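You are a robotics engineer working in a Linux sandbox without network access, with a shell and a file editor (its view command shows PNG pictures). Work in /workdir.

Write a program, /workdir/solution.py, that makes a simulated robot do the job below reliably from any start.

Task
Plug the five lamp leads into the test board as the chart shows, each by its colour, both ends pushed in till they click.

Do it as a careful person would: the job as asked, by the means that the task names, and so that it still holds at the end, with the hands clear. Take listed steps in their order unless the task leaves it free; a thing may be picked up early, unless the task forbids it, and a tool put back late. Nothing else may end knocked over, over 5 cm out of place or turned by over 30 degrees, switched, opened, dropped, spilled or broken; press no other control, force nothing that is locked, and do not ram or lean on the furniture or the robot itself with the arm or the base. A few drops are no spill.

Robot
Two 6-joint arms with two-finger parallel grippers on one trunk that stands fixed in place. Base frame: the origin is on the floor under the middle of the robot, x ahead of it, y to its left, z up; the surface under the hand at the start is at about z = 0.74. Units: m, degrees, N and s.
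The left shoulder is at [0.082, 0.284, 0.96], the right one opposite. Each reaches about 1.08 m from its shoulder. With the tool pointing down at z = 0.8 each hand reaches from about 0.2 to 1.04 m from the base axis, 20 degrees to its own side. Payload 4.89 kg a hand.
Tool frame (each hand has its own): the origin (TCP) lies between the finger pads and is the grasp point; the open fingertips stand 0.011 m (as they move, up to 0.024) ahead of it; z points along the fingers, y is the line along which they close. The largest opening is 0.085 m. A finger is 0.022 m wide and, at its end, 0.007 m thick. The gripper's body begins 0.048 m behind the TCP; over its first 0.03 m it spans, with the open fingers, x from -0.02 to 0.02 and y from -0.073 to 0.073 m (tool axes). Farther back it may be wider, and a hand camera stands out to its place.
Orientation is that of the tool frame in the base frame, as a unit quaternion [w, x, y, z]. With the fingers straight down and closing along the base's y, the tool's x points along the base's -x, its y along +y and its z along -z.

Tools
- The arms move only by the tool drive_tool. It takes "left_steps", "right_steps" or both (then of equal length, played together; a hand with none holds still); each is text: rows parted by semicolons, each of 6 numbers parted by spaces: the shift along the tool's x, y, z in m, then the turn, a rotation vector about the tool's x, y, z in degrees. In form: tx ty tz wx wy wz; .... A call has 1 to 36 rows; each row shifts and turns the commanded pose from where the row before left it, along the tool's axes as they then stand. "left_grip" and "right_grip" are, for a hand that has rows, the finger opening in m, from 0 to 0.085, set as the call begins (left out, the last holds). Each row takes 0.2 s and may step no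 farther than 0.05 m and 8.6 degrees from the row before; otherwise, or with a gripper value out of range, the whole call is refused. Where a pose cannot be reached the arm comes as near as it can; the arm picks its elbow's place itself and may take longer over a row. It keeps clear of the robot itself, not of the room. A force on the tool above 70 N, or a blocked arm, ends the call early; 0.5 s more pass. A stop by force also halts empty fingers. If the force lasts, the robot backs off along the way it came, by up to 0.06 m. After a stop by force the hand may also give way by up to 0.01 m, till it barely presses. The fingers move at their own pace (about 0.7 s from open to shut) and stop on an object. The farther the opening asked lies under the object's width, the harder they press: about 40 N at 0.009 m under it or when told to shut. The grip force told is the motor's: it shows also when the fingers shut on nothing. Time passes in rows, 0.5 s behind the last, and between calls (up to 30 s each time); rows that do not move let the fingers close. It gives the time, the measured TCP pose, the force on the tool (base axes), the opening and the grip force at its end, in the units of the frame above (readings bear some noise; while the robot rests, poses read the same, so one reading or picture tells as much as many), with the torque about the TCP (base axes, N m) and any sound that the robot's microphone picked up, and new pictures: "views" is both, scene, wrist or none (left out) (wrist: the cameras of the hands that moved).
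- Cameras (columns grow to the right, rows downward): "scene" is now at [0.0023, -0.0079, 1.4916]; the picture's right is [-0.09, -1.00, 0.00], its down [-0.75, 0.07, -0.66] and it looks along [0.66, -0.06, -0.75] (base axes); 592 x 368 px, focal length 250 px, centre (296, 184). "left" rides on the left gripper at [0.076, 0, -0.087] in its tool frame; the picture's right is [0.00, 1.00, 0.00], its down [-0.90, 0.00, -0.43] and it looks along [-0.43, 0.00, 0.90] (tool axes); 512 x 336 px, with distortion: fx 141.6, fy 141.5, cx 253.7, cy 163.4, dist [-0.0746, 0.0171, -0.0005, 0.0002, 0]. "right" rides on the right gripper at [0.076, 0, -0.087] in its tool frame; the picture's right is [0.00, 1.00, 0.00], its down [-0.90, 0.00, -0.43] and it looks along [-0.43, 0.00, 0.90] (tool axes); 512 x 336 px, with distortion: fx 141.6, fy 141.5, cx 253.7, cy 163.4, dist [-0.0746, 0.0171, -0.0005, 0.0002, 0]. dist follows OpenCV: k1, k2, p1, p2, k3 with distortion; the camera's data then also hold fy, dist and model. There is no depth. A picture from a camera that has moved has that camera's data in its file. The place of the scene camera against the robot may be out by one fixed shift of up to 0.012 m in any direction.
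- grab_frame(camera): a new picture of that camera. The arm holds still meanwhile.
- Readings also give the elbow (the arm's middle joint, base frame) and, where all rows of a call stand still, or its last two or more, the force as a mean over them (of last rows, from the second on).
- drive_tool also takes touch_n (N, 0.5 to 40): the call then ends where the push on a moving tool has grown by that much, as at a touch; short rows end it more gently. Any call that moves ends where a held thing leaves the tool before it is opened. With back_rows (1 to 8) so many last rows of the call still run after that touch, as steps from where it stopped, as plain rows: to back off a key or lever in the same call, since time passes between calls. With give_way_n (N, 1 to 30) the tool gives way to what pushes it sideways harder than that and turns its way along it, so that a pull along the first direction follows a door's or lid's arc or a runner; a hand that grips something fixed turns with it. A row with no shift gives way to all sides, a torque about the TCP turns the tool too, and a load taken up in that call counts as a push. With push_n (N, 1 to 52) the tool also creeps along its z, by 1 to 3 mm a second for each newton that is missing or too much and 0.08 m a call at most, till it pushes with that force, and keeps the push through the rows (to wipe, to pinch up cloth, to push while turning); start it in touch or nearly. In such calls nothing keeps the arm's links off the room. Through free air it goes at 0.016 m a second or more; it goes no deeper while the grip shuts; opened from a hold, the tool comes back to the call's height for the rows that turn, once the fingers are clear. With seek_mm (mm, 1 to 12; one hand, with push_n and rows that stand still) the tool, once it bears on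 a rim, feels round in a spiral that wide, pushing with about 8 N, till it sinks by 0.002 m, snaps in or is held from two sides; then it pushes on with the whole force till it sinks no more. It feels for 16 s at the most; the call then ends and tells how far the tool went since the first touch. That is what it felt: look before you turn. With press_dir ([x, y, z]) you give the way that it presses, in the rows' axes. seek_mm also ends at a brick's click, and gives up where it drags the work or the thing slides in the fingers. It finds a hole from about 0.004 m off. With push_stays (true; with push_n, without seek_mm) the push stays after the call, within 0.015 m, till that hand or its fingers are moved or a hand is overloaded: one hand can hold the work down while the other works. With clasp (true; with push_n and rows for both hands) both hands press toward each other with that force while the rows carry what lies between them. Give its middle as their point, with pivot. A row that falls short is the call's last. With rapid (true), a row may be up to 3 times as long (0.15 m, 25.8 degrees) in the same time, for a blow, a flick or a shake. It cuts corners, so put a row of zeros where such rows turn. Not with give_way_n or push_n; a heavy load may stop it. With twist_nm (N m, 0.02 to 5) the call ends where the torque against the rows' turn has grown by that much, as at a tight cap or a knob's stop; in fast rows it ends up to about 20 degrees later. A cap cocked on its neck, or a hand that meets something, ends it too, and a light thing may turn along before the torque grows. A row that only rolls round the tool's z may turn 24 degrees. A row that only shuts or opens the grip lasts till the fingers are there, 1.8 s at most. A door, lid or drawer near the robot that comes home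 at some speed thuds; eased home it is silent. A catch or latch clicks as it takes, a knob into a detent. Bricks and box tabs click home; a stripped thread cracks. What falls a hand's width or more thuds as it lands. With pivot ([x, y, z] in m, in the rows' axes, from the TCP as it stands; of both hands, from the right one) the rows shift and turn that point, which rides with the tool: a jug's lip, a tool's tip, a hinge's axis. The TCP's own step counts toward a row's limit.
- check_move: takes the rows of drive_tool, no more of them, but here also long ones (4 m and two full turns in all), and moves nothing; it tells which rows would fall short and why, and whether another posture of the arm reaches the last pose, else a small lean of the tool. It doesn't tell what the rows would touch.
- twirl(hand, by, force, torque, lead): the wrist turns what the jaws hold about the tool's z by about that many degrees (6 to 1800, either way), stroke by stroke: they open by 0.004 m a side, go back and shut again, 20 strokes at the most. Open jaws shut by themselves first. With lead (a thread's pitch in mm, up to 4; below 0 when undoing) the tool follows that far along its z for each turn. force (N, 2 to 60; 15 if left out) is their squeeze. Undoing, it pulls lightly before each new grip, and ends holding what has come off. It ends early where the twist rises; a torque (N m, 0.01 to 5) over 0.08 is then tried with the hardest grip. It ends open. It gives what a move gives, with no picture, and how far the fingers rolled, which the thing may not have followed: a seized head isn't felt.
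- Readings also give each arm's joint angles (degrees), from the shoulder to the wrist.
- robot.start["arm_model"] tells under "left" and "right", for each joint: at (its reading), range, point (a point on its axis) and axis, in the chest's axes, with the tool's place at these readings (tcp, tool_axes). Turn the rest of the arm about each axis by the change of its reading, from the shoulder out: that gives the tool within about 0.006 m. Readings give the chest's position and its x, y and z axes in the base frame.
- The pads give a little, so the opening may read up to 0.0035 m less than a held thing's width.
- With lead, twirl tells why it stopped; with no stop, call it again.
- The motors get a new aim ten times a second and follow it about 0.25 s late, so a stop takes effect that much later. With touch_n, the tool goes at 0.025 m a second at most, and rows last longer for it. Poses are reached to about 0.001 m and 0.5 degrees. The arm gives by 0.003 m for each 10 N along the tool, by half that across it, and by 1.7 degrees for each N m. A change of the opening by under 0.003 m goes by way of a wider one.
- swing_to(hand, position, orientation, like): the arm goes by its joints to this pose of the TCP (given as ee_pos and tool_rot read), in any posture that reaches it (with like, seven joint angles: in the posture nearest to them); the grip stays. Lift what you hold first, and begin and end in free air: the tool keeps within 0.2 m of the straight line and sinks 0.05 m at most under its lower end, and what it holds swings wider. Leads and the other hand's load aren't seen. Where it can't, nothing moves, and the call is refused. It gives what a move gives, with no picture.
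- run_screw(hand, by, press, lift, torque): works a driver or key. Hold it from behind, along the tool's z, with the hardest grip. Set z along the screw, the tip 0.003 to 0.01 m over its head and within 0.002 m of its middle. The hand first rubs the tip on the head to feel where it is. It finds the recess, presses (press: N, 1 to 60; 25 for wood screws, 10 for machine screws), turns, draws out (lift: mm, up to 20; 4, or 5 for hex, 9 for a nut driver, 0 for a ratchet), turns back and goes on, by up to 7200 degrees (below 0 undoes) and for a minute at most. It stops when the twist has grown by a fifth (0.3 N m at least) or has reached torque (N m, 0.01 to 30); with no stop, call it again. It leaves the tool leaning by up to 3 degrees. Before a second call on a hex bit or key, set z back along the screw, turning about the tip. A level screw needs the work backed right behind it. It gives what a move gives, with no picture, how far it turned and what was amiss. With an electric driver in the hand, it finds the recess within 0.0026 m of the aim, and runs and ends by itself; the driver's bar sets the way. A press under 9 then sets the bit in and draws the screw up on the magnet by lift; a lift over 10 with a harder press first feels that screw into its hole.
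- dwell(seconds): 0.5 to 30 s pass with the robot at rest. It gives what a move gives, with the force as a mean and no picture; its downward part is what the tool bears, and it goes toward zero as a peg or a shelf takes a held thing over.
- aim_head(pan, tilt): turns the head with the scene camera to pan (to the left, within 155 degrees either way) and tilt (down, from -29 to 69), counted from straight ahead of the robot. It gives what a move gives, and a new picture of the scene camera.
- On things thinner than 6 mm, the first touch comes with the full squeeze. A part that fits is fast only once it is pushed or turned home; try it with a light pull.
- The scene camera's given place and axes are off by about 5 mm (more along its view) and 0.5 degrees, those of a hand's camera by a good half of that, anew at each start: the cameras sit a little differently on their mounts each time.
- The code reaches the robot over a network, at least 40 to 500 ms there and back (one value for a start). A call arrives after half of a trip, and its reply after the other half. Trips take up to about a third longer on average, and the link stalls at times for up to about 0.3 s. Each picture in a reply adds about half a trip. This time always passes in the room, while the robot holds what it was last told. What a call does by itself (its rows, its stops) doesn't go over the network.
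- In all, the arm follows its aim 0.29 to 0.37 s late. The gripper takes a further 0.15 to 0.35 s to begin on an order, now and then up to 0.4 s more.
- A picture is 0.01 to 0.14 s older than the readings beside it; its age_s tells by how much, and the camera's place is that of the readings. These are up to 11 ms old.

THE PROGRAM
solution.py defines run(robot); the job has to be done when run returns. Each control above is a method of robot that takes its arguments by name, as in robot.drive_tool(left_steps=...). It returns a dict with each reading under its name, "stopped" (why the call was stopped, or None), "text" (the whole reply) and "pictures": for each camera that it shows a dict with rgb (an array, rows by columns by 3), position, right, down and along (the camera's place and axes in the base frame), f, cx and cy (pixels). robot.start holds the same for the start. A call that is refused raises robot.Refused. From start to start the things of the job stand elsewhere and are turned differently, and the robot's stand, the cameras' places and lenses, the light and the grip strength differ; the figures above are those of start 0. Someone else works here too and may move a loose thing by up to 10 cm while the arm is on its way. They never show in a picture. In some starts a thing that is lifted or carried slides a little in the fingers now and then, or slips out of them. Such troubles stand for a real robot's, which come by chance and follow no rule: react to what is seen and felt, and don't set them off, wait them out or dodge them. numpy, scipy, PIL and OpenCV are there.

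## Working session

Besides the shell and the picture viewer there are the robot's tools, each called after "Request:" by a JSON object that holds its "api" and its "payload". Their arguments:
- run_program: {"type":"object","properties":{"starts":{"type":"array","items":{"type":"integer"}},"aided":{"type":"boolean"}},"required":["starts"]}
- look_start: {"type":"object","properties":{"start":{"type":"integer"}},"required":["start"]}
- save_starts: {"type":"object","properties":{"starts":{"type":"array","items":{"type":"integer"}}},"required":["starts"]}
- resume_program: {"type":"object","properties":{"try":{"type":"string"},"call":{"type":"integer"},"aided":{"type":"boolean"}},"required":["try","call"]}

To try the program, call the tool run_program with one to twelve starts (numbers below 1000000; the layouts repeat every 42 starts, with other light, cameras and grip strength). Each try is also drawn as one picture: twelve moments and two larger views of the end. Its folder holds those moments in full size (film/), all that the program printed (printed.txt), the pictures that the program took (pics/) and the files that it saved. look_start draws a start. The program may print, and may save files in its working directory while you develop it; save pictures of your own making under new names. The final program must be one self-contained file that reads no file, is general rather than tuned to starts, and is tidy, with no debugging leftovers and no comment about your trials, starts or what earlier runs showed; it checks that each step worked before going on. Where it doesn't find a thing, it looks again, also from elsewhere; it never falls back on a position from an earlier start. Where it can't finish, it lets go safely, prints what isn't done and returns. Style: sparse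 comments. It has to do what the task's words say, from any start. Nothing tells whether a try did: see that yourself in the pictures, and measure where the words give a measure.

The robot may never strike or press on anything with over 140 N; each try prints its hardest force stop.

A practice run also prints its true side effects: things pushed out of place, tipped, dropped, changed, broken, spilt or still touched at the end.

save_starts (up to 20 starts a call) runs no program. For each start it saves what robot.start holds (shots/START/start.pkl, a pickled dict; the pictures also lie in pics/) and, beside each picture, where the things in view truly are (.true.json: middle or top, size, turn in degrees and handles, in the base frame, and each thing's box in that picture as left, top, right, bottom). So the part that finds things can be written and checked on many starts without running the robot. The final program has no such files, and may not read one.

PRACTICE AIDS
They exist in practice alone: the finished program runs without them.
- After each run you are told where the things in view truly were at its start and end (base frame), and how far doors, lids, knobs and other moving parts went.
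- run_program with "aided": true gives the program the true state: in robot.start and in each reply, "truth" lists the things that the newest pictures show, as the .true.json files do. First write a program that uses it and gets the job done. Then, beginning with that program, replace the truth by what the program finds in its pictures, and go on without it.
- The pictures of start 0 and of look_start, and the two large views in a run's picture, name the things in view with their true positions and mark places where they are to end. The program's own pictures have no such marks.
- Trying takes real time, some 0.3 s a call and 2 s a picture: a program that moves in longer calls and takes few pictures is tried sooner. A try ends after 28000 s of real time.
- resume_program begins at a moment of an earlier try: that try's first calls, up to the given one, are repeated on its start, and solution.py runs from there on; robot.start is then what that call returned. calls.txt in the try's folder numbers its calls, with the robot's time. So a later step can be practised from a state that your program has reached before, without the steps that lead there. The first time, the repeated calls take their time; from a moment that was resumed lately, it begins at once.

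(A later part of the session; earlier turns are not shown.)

View /workdir/dev/m.png

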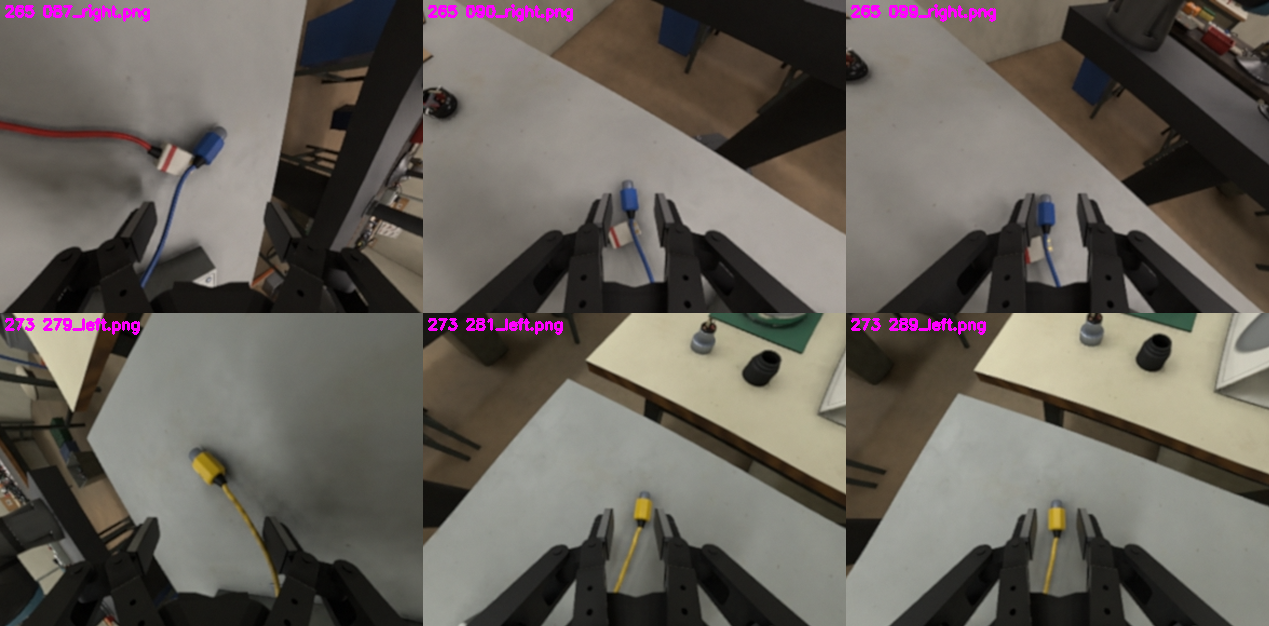

